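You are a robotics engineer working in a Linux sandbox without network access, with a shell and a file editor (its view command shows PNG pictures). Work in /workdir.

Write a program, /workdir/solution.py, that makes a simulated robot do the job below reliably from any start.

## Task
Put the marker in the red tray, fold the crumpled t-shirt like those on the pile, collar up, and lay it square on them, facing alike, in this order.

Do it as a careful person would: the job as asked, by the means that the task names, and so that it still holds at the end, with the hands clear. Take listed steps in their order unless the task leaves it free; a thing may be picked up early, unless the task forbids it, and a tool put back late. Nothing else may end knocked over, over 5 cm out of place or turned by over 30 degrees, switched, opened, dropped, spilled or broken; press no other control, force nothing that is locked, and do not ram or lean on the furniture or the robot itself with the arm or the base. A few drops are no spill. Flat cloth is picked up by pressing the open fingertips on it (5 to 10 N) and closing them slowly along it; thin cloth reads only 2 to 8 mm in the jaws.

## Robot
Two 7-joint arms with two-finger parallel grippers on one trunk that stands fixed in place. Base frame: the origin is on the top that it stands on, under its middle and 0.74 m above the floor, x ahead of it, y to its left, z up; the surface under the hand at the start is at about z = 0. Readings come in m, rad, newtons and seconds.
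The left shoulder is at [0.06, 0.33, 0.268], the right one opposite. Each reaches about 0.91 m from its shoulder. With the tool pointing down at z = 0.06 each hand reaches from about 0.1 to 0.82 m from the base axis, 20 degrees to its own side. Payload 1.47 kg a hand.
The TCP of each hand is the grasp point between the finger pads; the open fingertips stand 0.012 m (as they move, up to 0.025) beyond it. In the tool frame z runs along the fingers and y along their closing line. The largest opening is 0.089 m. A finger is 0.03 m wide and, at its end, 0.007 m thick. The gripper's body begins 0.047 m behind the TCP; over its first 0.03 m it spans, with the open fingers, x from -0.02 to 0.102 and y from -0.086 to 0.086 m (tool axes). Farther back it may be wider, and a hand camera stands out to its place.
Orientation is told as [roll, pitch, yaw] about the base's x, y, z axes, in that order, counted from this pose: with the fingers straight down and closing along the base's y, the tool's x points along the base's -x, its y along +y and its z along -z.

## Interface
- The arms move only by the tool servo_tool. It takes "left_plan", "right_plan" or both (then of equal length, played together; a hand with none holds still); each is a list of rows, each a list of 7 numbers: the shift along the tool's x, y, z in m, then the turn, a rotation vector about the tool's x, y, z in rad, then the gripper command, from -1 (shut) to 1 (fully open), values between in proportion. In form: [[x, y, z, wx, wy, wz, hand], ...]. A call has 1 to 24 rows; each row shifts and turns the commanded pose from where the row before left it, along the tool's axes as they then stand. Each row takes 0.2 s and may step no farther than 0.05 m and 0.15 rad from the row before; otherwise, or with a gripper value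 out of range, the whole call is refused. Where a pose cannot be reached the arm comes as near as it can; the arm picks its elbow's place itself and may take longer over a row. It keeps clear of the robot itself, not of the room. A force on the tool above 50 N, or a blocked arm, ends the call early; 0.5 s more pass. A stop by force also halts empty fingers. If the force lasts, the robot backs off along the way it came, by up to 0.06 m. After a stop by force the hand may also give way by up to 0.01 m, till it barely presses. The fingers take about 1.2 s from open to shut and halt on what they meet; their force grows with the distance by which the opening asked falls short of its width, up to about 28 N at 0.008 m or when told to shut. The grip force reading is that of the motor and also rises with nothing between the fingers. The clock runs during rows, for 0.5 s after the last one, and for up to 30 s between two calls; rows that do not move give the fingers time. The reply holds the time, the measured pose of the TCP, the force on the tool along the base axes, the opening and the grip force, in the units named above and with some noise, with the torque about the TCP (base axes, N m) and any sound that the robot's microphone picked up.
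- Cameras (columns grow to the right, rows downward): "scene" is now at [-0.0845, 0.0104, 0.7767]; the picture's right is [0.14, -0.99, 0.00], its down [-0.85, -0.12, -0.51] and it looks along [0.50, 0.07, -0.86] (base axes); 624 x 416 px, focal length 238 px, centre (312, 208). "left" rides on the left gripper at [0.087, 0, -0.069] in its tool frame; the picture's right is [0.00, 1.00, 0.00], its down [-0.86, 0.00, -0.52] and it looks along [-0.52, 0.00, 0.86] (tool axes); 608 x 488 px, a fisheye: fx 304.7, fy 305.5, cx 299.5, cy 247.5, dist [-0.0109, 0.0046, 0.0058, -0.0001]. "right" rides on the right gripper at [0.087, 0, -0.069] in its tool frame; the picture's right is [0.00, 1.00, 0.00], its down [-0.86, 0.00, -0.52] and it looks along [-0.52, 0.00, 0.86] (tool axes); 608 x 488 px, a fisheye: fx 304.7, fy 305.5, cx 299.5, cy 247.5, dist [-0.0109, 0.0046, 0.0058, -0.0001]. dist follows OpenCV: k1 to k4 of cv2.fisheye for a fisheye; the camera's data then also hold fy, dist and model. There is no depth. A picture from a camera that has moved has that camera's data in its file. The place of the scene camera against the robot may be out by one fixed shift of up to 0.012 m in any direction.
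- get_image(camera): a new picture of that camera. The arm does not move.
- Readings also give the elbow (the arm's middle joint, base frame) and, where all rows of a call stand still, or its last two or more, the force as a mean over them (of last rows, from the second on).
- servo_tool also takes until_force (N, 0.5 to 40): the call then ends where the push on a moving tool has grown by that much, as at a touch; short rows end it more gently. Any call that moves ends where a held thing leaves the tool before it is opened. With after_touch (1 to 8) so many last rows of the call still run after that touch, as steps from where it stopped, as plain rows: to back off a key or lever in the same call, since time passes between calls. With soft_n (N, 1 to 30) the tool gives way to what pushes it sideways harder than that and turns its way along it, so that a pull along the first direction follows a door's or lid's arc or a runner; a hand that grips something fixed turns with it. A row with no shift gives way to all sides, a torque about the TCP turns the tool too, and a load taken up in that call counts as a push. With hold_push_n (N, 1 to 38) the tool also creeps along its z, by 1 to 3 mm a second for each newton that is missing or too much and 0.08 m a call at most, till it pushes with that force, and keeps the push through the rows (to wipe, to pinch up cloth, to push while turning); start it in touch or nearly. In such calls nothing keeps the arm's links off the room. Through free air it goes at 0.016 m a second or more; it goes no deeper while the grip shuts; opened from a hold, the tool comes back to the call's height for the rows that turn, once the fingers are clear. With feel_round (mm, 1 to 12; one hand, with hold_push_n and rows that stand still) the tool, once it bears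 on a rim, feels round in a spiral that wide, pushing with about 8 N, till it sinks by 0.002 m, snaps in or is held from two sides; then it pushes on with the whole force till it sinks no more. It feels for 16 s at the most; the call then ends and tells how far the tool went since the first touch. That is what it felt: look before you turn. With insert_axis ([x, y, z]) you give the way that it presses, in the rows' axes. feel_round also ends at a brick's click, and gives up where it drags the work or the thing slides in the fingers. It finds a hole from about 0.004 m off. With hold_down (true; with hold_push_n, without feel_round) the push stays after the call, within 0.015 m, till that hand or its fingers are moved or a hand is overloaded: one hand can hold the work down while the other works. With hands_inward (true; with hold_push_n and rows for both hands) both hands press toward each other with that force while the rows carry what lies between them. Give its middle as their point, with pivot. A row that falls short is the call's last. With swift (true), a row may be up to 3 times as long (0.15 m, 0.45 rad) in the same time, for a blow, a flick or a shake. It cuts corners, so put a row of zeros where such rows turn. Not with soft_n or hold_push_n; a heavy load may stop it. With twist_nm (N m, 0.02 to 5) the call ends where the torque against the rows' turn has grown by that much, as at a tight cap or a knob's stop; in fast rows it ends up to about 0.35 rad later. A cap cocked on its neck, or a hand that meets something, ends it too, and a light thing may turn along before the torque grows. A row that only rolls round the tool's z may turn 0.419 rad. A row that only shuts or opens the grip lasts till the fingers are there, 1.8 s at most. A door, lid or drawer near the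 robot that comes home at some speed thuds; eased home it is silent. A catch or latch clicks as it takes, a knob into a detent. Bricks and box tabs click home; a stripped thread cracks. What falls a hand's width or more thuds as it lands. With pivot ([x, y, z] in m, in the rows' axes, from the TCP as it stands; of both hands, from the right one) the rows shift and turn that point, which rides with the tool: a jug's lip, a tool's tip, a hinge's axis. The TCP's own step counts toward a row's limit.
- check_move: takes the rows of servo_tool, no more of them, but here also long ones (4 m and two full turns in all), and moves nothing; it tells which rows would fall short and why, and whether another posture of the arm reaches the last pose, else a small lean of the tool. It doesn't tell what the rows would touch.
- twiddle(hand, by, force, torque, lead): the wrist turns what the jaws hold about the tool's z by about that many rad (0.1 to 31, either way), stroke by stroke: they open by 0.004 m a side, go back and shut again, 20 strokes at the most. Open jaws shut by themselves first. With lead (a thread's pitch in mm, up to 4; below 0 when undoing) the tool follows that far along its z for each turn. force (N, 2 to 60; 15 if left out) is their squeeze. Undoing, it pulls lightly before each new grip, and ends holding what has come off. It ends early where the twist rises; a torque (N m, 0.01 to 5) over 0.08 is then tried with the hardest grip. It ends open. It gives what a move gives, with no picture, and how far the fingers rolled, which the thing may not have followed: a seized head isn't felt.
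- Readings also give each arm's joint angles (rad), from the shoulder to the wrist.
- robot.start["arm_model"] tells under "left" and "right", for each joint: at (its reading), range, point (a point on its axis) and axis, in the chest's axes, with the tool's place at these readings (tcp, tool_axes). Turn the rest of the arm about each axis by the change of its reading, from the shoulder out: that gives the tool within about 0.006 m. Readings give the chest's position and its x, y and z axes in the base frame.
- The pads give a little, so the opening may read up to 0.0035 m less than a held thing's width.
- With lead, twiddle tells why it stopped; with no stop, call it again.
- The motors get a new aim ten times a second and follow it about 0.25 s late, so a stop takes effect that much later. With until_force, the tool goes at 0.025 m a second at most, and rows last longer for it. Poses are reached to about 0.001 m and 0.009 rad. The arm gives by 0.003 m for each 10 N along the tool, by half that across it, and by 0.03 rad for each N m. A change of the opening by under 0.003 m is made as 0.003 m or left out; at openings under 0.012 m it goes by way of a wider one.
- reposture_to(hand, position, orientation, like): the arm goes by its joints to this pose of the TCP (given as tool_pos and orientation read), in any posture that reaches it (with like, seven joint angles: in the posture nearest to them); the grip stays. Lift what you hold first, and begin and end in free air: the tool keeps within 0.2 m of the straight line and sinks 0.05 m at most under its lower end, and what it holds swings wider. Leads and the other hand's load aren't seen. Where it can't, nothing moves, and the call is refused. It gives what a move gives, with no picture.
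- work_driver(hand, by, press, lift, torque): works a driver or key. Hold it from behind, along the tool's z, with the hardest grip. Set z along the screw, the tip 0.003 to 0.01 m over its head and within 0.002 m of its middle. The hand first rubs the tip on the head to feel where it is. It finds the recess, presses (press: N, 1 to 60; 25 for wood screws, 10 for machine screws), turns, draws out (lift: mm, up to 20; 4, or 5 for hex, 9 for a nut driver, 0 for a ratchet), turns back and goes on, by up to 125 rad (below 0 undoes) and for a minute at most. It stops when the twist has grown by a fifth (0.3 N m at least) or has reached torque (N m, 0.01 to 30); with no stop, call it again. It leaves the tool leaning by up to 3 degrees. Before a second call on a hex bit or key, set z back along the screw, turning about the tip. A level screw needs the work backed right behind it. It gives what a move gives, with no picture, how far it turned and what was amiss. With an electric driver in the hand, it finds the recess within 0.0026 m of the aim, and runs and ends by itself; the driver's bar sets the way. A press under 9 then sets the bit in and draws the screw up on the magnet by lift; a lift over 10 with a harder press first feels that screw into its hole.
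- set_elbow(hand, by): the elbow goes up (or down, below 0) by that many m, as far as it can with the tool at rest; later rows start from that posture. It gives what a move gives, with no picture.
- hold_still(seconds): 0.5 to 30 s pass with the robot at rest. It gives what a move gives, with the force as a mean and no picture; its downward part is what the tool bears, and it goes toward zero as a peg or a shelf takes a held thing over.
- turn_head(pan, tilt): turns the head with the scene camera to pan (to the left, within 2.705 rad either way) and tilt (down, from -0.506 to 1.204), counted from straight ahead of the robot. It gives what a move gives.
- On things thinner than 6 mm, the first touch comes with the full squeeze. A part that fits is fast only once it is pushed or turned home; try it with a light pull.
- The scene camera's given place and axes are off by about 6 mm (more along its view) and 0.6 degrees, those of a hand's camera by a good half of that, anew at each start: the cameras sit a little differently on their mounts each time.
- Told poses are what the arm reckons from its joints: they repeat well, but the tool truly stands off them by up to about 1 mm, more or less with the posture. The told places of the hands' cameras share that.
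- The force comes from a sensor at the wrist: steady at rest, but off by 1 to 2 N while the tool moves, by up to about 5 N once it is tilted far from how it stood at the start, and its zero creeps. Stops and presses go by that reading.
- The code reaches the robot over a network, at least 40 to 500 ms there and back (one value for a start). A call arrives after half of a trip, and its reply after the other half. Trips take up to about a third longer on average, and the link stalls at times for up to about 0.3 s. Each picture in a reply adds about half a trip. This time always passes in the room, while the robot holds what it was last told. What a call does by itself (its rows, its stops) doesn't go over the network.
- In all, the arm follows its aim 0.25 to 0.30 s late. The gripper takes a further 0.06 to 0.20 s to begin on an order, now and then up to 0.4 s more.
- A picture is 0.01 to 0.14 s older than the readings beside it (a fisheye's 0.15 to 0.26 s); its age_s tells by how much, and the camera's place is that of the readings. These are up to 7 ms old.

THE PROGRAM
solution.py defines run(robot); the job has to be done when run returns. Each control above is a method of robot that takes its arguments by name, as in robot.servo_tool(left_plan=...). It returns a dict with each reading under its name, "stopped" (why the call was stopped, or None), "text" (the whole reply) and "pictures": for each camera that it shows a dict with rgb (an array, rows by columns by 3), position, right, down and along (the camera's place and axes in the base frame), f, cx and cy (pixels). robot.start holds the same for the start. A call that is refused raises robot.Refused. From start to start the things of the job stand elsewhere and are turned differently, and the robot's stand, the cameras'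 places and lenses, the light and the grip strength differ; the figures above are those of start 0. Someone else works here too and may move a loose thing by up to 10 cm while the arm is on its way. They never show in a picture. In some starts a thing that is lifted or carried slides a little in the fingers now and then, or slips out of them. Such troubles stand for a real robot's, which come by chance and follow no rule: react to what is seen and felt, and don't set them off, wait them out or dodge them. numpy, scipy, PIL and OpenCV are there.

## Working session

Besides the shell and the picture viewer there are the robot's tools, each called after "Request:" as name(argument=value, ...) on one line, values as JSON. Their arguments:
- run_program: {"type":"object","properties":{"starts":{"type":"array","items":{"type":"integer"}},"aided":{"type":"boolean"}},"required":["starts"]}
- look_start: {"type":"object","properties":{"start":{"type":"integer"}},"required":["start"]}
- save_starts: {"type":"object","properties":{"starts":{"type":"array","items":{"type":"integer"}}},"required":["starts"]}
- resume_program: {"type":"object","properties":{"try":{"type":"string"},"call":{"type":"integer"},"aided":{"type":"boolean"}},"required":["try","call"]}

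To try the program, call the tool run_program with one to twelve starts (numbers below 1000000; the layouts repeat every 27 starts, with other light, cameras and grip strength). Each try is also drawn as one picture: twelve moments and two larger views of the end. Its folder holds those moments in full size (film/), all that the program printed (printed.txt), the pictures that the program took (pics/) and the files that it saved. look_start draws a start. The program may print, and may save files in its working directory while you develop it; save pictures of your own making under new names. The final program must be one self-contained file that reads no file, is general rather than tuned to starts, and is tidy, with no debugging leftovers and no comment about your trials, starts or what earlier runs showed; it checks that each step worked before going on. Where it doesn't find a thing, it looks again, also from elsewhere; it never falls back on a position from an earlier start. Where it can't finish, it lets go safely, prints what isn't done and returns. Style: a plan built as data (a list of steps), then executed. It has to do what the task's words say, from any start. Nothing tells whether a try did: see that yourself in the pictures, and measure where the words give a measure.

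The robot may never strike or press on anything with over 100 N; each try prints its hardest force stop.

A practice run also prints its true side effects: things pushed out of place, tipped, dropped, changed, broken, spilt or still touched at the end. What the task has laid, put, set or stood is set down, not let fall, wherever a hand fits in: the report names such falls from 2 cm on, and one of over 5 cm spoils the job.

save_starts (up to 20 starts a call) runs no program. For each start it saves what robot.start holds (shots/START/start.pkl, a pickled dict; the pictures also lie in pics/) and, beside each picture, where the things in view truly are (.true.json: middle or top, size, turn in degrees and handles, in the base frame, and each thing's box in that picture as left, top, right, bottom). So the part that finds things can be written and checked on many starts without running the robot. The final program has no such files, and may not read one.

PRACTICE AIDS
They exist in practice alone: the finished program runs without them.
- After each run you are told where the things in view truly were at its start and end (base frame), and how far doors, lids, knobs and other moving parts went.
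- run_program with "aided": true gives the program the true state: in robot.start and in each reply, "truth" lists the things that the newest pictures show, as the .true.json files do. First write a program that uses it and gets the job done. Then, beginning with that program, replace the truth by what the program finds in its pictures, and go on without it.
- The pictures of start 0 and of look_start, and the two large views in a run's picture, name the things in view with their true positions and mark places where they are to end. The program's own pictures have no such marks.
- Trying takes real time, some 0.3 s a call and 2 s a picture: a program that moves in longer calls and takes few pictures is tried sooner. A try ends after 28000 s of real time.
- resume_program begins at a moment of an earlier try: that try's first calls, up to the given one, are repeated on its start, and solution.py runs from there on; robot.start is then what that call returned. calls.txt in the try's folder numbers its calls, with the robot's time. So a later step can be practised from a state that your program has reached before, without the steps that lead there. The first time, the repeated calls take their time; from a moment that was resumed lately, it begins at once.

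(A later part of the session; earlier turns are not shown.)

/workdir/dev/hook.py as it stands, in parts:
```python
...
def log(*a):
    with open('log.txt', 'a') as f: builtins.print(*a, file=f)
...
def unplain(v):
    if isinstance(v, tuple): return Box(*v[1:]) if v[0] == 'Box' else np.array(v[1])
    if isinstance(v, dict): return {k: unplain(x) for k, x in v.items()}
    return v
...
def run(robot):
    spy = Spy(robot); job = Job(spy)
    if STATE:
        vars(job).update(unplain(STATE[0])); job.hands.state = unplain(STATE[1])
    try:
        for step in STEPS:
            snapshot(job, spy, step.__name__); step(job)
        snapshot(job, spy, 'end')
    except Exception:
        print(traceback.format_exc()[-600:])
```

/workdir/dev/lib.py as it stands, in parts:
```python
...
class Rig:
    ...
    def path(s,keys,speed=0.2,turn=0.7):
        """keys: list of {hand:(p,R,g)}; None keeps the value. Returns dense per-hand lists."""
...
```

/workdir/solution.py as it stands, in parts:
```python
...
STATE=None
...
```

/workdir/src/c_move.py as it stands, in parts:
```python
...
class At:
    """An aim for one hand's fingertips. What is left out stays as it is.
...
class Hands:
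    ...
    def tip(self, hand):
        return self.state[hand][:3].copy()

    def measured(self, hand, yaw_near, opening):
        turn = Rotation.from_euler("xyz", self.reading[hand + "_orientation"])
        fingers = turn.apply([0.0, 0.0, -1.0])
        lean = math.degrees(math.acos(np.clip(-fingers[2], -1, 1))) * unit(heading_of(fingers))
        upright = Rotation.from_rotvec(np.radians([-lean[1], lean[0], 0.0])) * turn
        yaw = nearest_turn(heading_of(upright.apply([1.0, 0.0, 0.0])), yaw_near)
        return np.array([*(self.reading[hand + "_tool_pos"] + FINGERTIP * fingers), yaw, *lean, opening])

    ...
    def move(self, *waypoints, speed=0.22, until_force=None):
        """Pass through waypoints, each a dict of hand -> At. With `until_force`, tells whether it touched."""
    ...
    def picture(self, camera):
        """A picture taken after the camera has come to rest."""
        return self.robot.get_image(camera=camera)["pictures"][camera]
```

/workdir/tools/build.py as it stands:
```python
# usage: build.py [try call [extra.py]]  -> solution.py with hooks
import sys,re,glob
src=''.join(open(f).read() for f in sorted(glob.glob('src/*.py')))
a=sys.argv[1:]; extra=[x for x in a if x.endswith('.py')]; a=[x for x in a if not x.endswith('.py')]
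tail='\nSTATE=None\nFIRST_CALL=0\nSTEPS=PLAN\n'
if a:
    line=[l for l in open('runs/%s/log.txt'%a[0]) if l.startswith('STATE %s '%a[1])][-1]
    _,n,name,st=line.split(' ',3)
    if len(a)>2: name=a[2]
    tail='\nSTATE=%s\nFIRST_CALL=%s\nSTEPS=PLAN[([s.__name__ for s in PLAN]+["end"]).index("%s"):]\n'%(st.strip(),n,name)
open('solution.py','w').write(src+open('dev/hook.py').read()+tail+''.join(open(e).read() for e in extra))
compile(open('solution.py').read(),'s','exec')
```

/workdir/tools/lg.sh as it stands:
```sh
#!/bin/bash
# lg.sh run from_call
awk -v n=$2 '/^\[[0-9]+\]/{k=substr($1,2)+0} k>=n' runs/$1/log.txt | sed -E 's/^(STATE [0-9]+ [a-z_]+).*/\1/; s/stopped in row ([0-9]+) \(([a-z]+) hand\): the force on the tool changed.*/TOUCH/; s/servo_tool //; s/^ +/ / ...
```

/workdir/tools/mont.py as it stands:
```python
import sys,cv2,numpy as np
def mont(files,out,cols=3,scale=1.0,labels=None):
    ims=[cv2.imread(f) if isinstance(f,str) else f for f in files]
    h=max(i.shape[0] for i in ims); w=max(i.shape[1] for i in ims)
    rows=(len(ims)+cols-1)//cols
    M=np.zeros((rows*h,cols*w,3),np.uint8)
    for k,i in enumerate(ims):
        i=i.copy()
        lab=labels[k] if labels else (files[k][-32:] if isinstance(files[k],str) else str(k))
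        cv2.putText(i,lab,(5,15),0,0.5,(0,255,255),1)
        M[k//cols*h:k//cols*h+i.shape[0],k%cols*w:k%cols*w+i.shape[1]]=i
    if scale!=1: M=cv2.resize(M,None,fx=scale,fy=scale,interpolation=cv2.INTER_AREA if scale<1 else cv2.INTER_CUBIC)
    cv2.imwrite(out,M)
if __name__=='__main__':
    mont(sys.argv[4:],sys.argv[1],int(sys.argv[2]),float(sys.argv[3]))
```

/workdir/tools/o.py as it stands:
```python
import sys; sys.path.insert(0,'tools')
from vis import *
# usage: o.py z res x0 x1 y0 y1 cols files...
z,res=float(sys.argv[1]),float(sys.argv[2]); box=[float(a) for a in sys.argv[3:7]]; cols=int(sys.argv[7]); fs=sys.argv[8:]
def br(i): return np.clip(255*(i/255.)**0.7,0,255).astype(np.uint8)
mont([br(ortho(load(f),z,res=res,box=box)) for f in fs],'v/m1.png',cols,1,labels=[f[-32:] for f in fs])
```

```bash
cd /workdir; ls runs/014_start14/*.png | tail -18 | xargs -n1 basename | tr '\n' ' '; R=runs/014_start14; python3 tools/o.py 0.008 0.0016 0.0 0.7 -0.3 0.8 2 $(ls $R/c0*_left.png $R/c0*_right.png | awk -F/ '{n=substr($3,2,3)+0; if(n>=44) print}' | sort | sed -n '1,2p;3,4p;7,8p')
```

```text
c037_right.png c039_right.png c041_right.png c043_scene.png c046_left.png c047_right.png c055_left.png c056_right.png c062_scene.png c063_left.png c064_right.png c068_left.png c069_right.png c075_right.png c077_right.png c079_right.png c082_left.png film.png 
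```

View /workdir/v/m1.png

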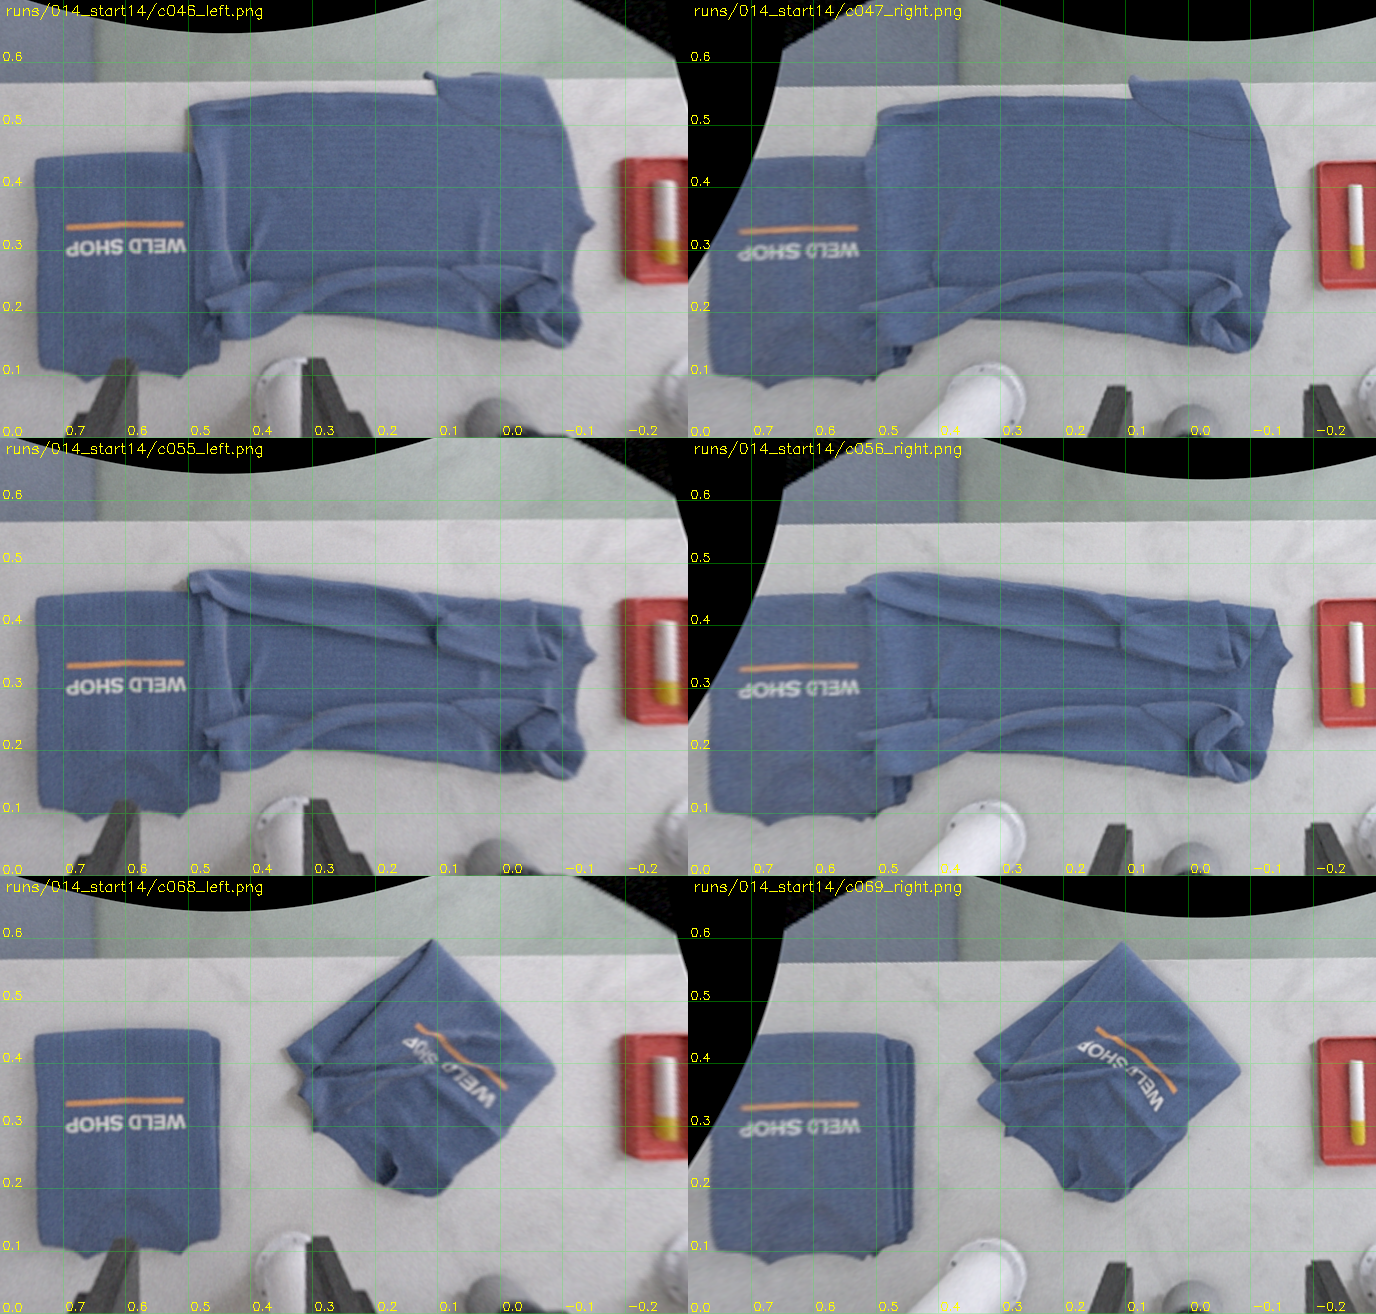

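```bash
cd /workdir && R=runs/014_start14; python3 - <<'E'
import cv2,sys
sys.path.insert(0,'tools')
from mont import mont
R='runs/014_start14/'
def z(f,b,s): 
    i=cv2.imread(f)[b[1]:b[3],b[0]:b[2]]; i=cv2.resize(i,None,fx=s,fy=s,interpolation=cv2.INTER_CUBIC); return (255*(i/255.)**0.65).astype('uint8')
mont([z(R+'c043_scene.png',(80,130,400,330),2.3),z(R+'c046_left.png',(150,120,520,330),2.0),z(R+'c047_right.png',(60,120,430,330),2.0),z(R+'c041_right.png',(0,0,608,420),1.15),z(R+'c082_left.png',(100,0,500,320),1.5),z('runs/014_start4/c037_right.png',(0,0,608,420),1.15)],'v/a.png',2)
E
bash tools/lg.sh 014_start14 34 | head -42
```

```text
[34] pic c034_scene 0.054
 TRUTH {'top_z': 0.421,'own_corners': [[0.697,0.516,0.398],[0.72,0.515,-0.014],[0.649,0.027,-0.192],[0.711,-0.076,0.348]],'neck': [0.686,-0.109,0.154]}
[35] rows=16 t=75.8 real=531 
 l [0.3818,0.494,0.0977] [0.0,-0.0,-90.0] F [-0.4,-1.8,-0.4] w 0.0052 E 0.0559
 r [0.2995,-0.0479,0.0789] [-1.0,-0.0,95.0] F [0.4,2.5,0.4] w 0.0041 E 0.073
[36] rows=5 t=77.4 real=560 
 l [0.233,0.5012,0.1862] [-16.0,-15.0,-88.0] F [-0.7,-1.7,0.1] w 0.0052 E -0.0582
 r [0.1714,-0.0456,0.2135] [3.0,9.0,85.0] F [1.0,2.9,-0.7] w 0.0041 E -0.0501
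STATE 36 draw_in
[37] pic c037_right 0.155
 TRUTH {'top_z': 0.211,'own_corners': [[0.226,0.522,0.152],[0.553,0.506,0.014],[0.594,-0.034,-0.09],[0.203,-0.071,0.148]],'neck': [0.298,-0.12,0.007]}
PRINT near side [ 0.2936 -0.1414] 87.34876526960268 1.0
PRINT pulls {'left': np.float64(0.01059390830349749),'right': np.float64(0.0400940913981615)}
[38] rows=1 t=78.5 real=579 
 l [0.227,0.5025,0.1893] [-17.0,-16.0,-88.0] F [-0.6,-2.9,0.3] w 0.0052 E -0.0589
 r [0.1469,-0.045,0.2276] [3.0,12.0,85.0] F [1.4,3.1,-0.7] w 0.0041 E -0.0559
[39] pic c039_right 0.156
 TRUTH {'top_z': 0.225,'own_corners': [[0.22,0.522,0.155],[0.533,0.498,0.013],[0.594,-0.047,-0.062],[0.179,-0.071,0.163]],'neck': [0.268,-0.12,0.013]}
PRINT near side [ 0.2635 -0.1447] 86.17986947808905 1.0
PRINT pulls {'left': np.float64(0.0),'right': np.float64(0.01251329000696172)}
[40] rows=1 t=79.6 real=594 
 l [0.2269,0.5016,0.1901] [-17.0,-16.0,-88.0] F [-0.5,-2.4,0.2] w 0.0052 E -0.0591
 r [0.1396,-0.0441,0.2326] [2.0,12.0,85.0] F [1.6,3.2,-0.8] w 0.0041 E -0.0559
[41] pic c041_right 0.181
 TRUTH {'top_z': 0.229,'own_corners': [[0.22,0.522,0.155],[0.532,0.496,0.014],[0.592,-0.048,-0.059],[0.173,-0.072,0.169]],'neck': [0.266,-0.122,0.019]}
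PRINT near side [ 0.2613 -0.1462] 86.28668515556797 1.0
PRINT pulls {'left': np.float64(0.0),'right': np.float64(0.010228143703363668)}
STATE 41 fold_near_side
[42] rows=10 t=82.6 real=642 
 l [0.2292,0.4981,0.0831] [-8.0,-8.0,-90.0] F [-0.2,-2.4,0.7] w 0.0052 E -0.061
 r [0.2302,-0.0544,0.0555] [0.0,0.0,85.0] F [0.1,2.6,0.3] w 0.0041 E 0.0399
[43] pic c043_scene 0.047
 TRUTH {'top_z': 0.08,'own_corners': [[0.228,0.523,0.051],[0.532,0.497,0.014],[0.591,-0.047,-0.057],[0.226,-0.058,0.005]],'neck': [0.266,-0.128,0.002]}
[44] rows=1 t=84.4 real=667 
 l [0.2286,0.4978,0.0833] [-8.0,-8.0,-90.0] F [-0.4,0.2,0.8] w 0.0496 E -0.062
 r [0.2306,-0.0556,0.0551] [0.0,-0.0,85.0] F [0.2,0.1,0.4] w 0.0496 E 0.039
[45] rows=20 t=89.1 real=689 
 l [0.4009,0.4421,0.4436] [0.0,2.0,180.0] F [0.3,0.0,-0.5] w 0.0496 E -0.004
 r [0.3783,-0.0305,0.445] [0.0,3.0,180.0] F [0.0,0.2,0.3] w 0.0496 E 0.0699
STATE 45 fold_far_side
[46] pic c046_left 0.21
 TRUTH {'top_z': 0.068,'own_corners': [[0.239,0.47,0.052],[0.522,0.495,0.011],[0.59,-0.05,-0.059],[0.227,-0.062,0.006]],'neck': [0.267,-0.132,0.002]}
```

View /workdir/v/a.png

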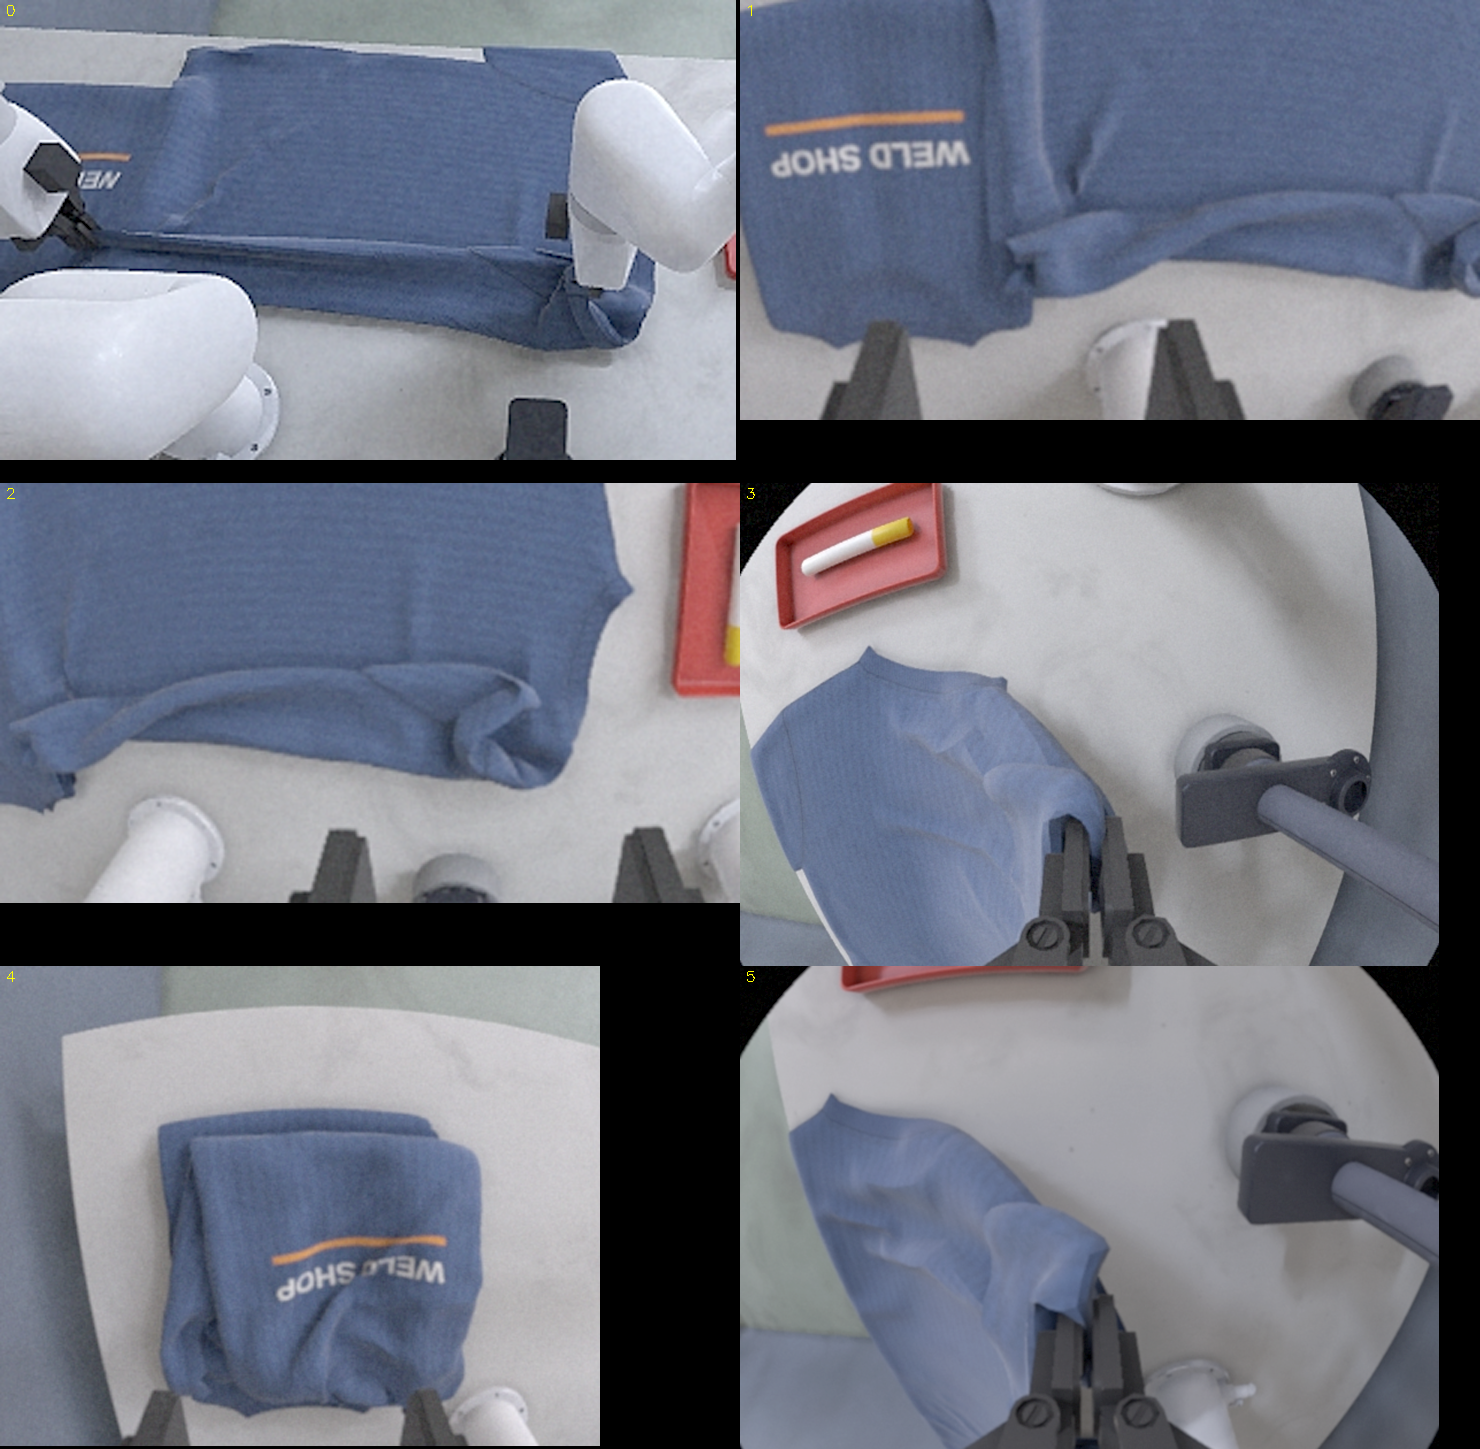

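```bash
cd /workdir && ls runs/006_start14/pics runs/007_start14/pics runs/008_start14/pics | grep png | tr '\n' ' '; cat dev/e3.py dev/e4.py; python3 tools/mont.py v/a.png 4 0.6 runs/005_start14/film/{06,08,10,11}*.png runs/006_start14/film/{06,08,10,11}*.png runs/007_start14/film/{06,08,10,11}*.png runs/008_start14/film/{06,08,10,11}*.png
```

```text
016_left.png 023_left.png 026_scene.png 028_scene.png 030_scene.png 032_scene.png 028_scene.png 030_scene.png 032_scene.png 033_left.png 034_right.png 036_scene.png 037_left.png 038_right.png 040_scene.png 041_left.png 042_right.png 045_scene.png 046_left.png 047_right.png 029_scene.png 032_scene.png 036_scene.png 038_scene.png 039_left.png 040_right.png 042_scene.png 043_left.png 044_right.png 048_scene.png 049_left.png 050_right.png def run(robot):
    r=Rig(robot); r.status('start')
    pinch(r,{'left':([0.42,-0.085],145,0.04)})
    r.pic('left')
    r.move({'left':([0.45,-0.03,0.2],),'right':([0.27,-0.2,0.3],)},{'left':([0.45,0.33,0.55],ori(270,45,0)),'right':([0.45,-0.2,0.55],ori(135,45,0))}); r.status('lift')
    r.pic('scene')
    r.move({'left':([0.66,0.38,0.5],),'right':([0.66,-0.2,0.5],)}); r.status('out')
    r.pic('scene')
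    r.move({'left':([0.66,0.38,0.2],),'right':([0.66,-0.2,0.2],)},{'left':([0.5,0.38,0.08],),'right':([0.5,-0.2,0.08],)}); r.status('low')
    r.pic('scene')
    r.move({'left':([0.25,0.42,0.08],ori(270)),'right':([0.15,-0.15,0.08],ori(135))}); r.status('drag')
    r.pic('scene')
def run(robot):
    r=Rig(robot); r.status('start')
    r.move(K((0.7,0.42,0.55,270),(0.7,-0.11,0.55,120)),K((0.68,0.47,0.4,270),(0.68,-0.06,0.4,120))); r.status('out')
    r.take(robot.turn_head(pan=0.2,tilt=0.6)); r.pic('scene','curtain'); r.take(robot.turn_head(pan=0.2,tilt=1.1))
    r.move(K((0.63,0.49,0.1,270),(0.62,-0.04,0.08,120)),K((0.36,0.49,0.1,270),(0.26,-0.035,0.08,110))); r.status('low')
    r.pic('scene')
    r.move(K((0.19,0.5,0.22,270),(0.13,-0.025,0.3,100))); r.status('drag')
    r.pic('scene');r.pic('left');r.pic('right')
    r.move(K((0.17,0.505,0.12,270),(0.12,-0.02,0.19,100)),K((0.22,0.5,0.11,270),(0.22,-0.025,0.13,100)),K((0.25,0.5,0.08,270),(0.28,-0.025,0.05,100)),speed=0.14); r.status('over')
    r.pic('scene');r.pic('left');r.pic('right')
    r.move({'left':(None,None,gcmd(0.04)),'right':(None,None,gcmd(0.04))})
    r.move(K((0.26,0.5,0.2,270),(0.29,-0.025,0.2,100)),K((0.25,0.42,0.42,200),(0.25,0.0,0.42,160))); r.status('up')
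    r.pic('scene');r.pic('left');r.pic('right')
```

View /workdir/v/a.png

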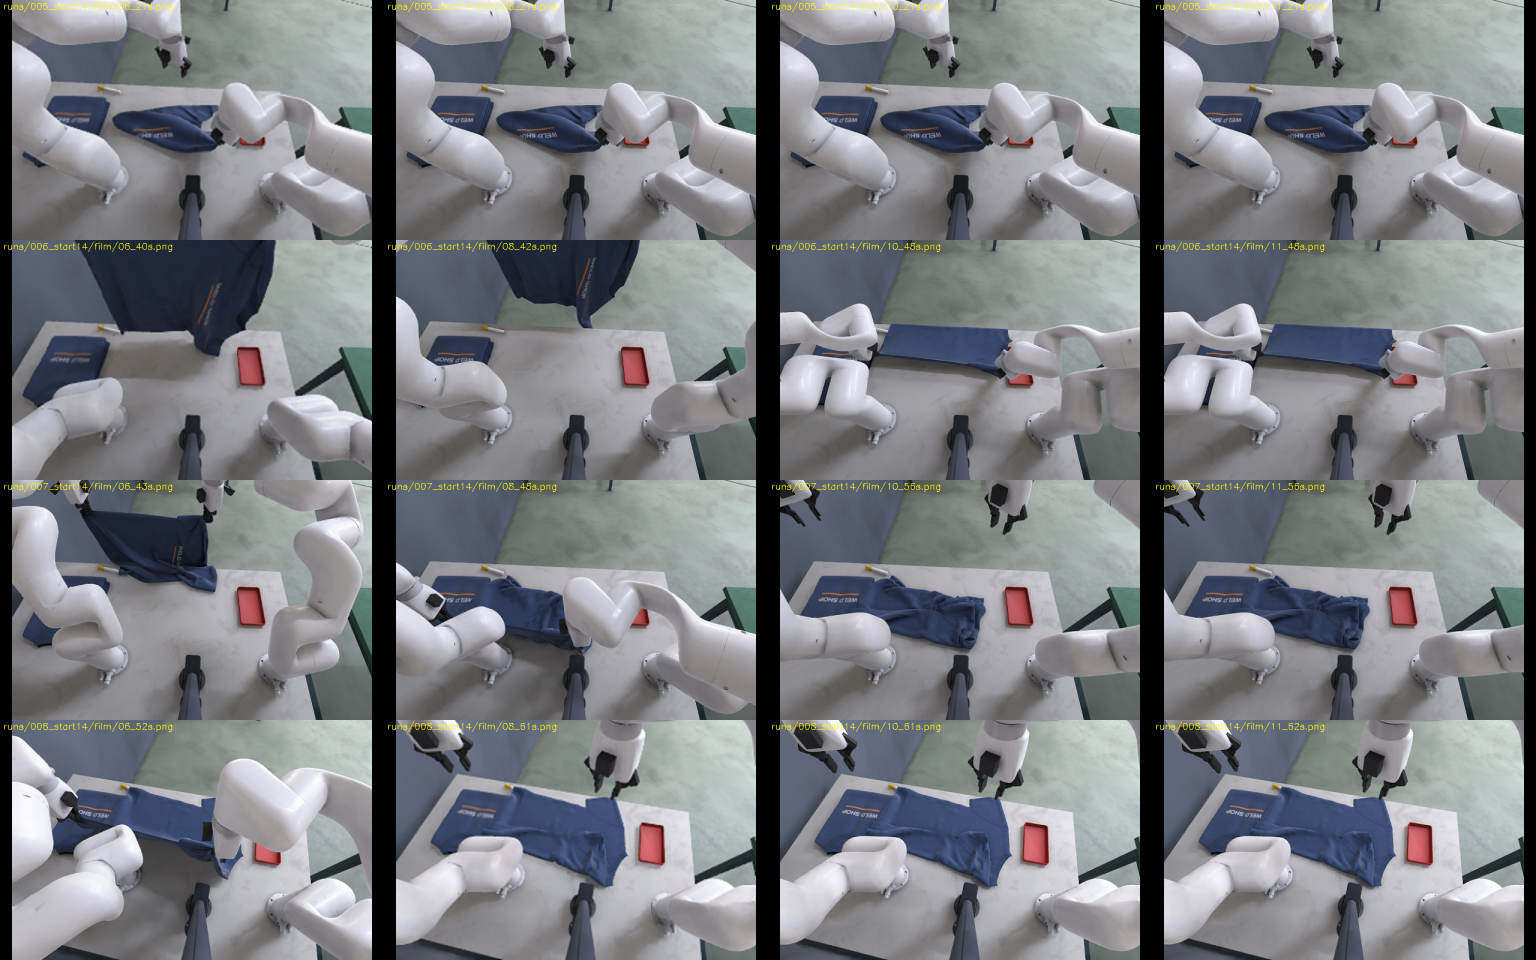

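```bash
cd /workdir && grep -n "STATE 29\|STATE 36" runs/014_start14/log.txt | cut -c1-900; sed -n '/^\[31\]/,/^\[34\]/p' runs/014_start14/log.txt | cut -c1-200; cat > tools/st.py <<'E'
# st.py run call fromstate  -> append a STATE line for `call`, hands taken from the readings (yaw near given values)
import sys,re
run,call,frm=sys.argv[1:4]
l=[x for x in open('/workdir/runs/%s/log.txt'%run) if x.startswith('STATE %s '%frm)][0]
_,_,name,st=l.split(' ',3); st=eval(st)
st[1]['left']=('yaw',float(sys.argv[4])); st[1]['right']=('yaw',float(sys.argv[5]))
open('/workdir/runs/%s/log.txt'%run,'a').write('STATE %s %s %r\n'%(call,name,st))
E
python3 - <<'E'
p='/workdir/dev/hook.py'; s=open(p).read()
s=s.replace("job.hands.state = unplain(STATE[1])","job.hands.state = {h: (job.hands.measured(h, v[1], job.hands.state[h][6]) if v[0] == 'yaw' else unplain(v)) for h, v in STATE[1].items()}")
open(p,'w').write(s)
E
python3 tools/st.py 014_start14 33 29 270 105
cat > dev/x4.py <<'E'

def lay_open(self):
    hands = self.hands
    right = hands.tip("right")[1] + 0.025; left = right + 0.538
    hands.move({"left": At((self.edge + 0.06, left), 0.075), "right": At((self.edge + 0.06, right), 0.055)},
               {"left": At((0.36, left), 0.075), "right": At((0.30, right + 0.005), 0.055, 150)},
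               {"left": At((0.30, left - 0.005), 0.055), "right": At((0.24, right + 0.015), 0.045, 185)})
    hands.picture("scene"); hands.picture("left"); hands.picture("right")
    hands.move({"left": At(grip=0.05)})
    hands.picture("left")
    hands.move({"left": At((0.25, left - 0.015), 0.06)}, {"left": At((0.23, left - 0.015), 0.12)}, {"left": At((0.27, left - 0.02), 0.2)}, speed=0.15)
    hands.picture("left"); hands.picture("scene")
STEPS = [lay_open]
E
python3 tools/build.py 014_start14 33 dev/x4.py
```

```text
68:STATE 29 spread ({'edge': 0.5719044862997986, 'pile': ('Box', [0.2858190000000004, 0.590000000000001], 0.0, 0.34036200000000033, 0.27600000000000025), 'pile_print': ('Box', [0.3497522123893805, 0.5930678466076709], 1.6164241511718274, 0.007968536135164149, 0.17316983255316776), 'tray': ('Box', [0.3379796091813224, -0.265021258770537], -178.8065105676651, 0.20103969776805386, 0.12051552430033391), 'shirt': None, 'heap': None, 'heap_print': ('Box', [0.33284357541899423, 0.24615642458100648], 19.16767916005233, 0.008343979105986736, 0.17616009013233594), 'outward': -70.83232083994768}, {'left': ('np', [0.4497291165130652, -0.10225935242524341, 0.0021000499999833293, 144.38536437296744, 0.06673017699641809, 0.09315744134300612, 0.0]), 'right': ('np', [0.19138542459057648, -0.10837782292677876, 0.13004119603612044, 133.87324276476664, -7.209471285266036, -11.985378680464496, 0.0])})
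88:STATE 36 draw_in ({'edge': 0.5719044862997986, 'pile': ('Box', [0.2858190000000004, 0.590000000000001], 0.0, 0.34036200000000033, 0.27600000000000025), 'pile_print': ('Box', [0.3497522123893805, 0.5930678466076709], 1.6164241511718274, 0.007968536135164149, 0.17316983255316776), 'tray': ('Box', [0.3379796091813224, -0.265021258770537], -178.8065105676651, 0.20103969776805386, 0.12051552430033391), 'shirt': ('Box', [0.28, -0.16268285991824777], 86.0, 0.0, 0.0), 'heap': None, 'heap_print': ('Box', [0.33284357541899423, 0.24615642458100648], 19.16767916005233, 0.008343979105986736, 0.17616009013233594), 'outward': -70.83232083994768}, {'left': ('np', [0.225, 0.49342825119286343, 0.165, 270.0, -15.630617729673082, -15.481724367422043, 0.0]), 'right': ('np', [0.17, -0.04968285991824778, 0.19, 85.0, -3.6529391640502005, -9.308922357810715, 0.0])})
[31] servo_tool rows=9 t=70.0 real=463 
      l [0.6859, 0.485, 0.4236] [19.0, 4.0, -89.0] F [0.2, -2.3, -0.3] w 0.006 q [0.13, 0.43, -0.57, 1.08, 0.28, 1.36, 1.2] E 0.225
      r [0.682, -0.0705, 0.4228] [-24.0, -3.0, 106.0] F [-0.9, 2.5, 0.6] w 0.0041 q [0.15, 0.44, 0.37, 1.08, -0.19, 1.23, 1.79] E 0.223
PRINT tension 2.4 0.5461111111111112
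[32] set_elbow rows=0 t=70.9 real=472 
      l [0.6857, 0.4853, 0.4226] [19.0, 4.0, -89.0] F [0.4, -3.0, -0.8] w 0.006 q [0.13, 0.44, -0.57, 1.07, 0.28, 1.36, 1.2] E 0.2258
[33] set_elbow rows=0 t=71.8 real=480 
      r [0.6821, -0.0696, 0.4219] [-24.0, -3.0, 106.0] F [-0.6, 2.6, 0.0] w 0.0041 q [0.15, 0.44, 0.37, 1.08, -0.19, 1.23, 1.79] E 0.224
[34] pic c034_scene 0.054
```

Request:
resume_program(try="014_start14", call=33, aided=true)

```text
start 14: the program ran to its end; ended at 82 s after 9 calls; force stops 0; side effects: shirt is still touched; picture: runs/015_start14/film.png
truly, at the start (base frame, m): marker middle [0.521, 0.473, 0.01], turned 78.0 degrees; red tray top [0.343, -0.26, 0.004], turned 91.0 degrees; blue work t-shirt middle [0.352, 0.154, 0.02], its own corners (two of the hem, then the upper outer ends) [[0.428, -0.099, 0.01], [0.367, 0.095, 0.001], [0.333, 0.195, 0.02], [0.362, -0.111, 0.006]], the middle of its top edge [0.324, 0.108, 0.002], 25% lying open; red tray middle [0.343, -0.26, 0.013], turned 91.0 degrees; folded blue t-shirt middle [0.277, 0.589, 0.029], turned 91.0 degrees; folded blue t-shirt middle [0.271, 0.583, 0.01], turned 89.0 degrees
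truly, at the end (base frame, m): marker middle [0.339, -0.265, 0.014], turned -179.0 degrees; red tray top [0.343, -0.26, 0.004], turned 91.0 degrees; blue work t-shirt middle [0.447, 0.161, -0.024], its own corners (two of the hem, then the upper outer ends) [[0.272, 0.514, 0.063], [0.583, 0.506, -0.119], [0.582, -0.036, -0.238], [0.299, -0.047, 0.03]], the middle of its top edge [0.446, -0.124, 0.002], 61% lying open; folded blue t-shirt middle [0.277, 0.589, 0.029], turned 91.0 degrees; folded blue t-shirt middle [0.271, 0.583, 0.01], turned 89.0 degrees; red tray middle [0.343, -0.26, 0.013], turned 91.0 degrees
```

```bash
cd /workdir; R=runs/015_start14; bash tools/lg.sh 015_start14 33; cat > tools/m.py <<'E'
import sys,cv2; sys.path.insert(0,'/workdir/tools')
from mont import mont
mont([(255*(cv2.imread(f)[:430]/255.)**0.7).astype('uint8') for f in sys.argv[3:]],'/workdir/v/a.png',int(sys.argv[1]),float(sys.argv[2]),[f[-30:] for f in sys.argv[3:]])
E
python3 tools/m.py 2 1.15 $R/c0*.png
```

```text
[34] rows=21 t=76.7 real=98 
 l [0.2998,0.4945,0.0805] [0.0,0.0,-90.0] F [0.5,-0.4,1.4] w 0.0052 E -0.021
 r [0.2384,-0.0267,0.0726] [0.0,-0.0,-175.0] F [0.9,0.4,-0.1] w 0.0041 E 0.0511
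[35] pic c035_scene 0.051
 TRUTH {'top_z': 0.075,'own_corners': [[0.302,0.524,0.052],[0.584,0.506,-0.118],[0.576,-0.036,-0.238],[0.299,-0.047,0.03]],'neck': [0.446,-0.124,0.002]}
[36] pic c036_left 0.203
 TRUTH {'top_z': 0.075,'own_corners': [[0.302,0.523,0.052],[0.581,0.506,-0.118],[0.582,-0.036,-0.238],[0.299,-0.047,0.03]],'neck': [0.446,-0.124,0.002]}
[37] pic c037_right 0.163
 TRUTH {'top_z': 0.075,'own_corners': [[0.302,0.523,0.052],[0.584,0.506,-0.118],[0.585,-0.036,-0.238],[0.299,-0.047,0.03]],'neck': [0.446,-0.124,0.002]}
[38] rows=1 t=78.7 real=142 
 l [0.2994,0.4951,0.0801] [-0.0,0.0,-90.0] F [0.1,0.0,0.2] w 0.05 E -0.021
[39] pic c039_left 0.194
 TRUTH {'top_z': 0.07,'own_corners': [[0.325,0.509,0.053],[0.583,0.506,-0.119],[0.582,-0.036,-0.238],[0.299,-0.047,0.03]],'neck': [0.446,-0.124,0.002]}
[40] rows=8 t=81.2 real=180 
 l [0.277,0.4836,0.2237] [-16.0,-11.0,-89.0] F [-0.5,-0.1,0.3] w 0.05 E -0.04
[41] pic c041_left 0.199
 TRUTH {'top_z': 0.07,'own_corners': [[0.272,0.514,0.063],[0.583,0.506,-0.119],[0.582,-0.036,-0.238],[0.299,-0.047,0.03]],'neck': [0.446,-0.124,0.002]}
[42] pic c042_scene 0.042
STATE 42 end
```

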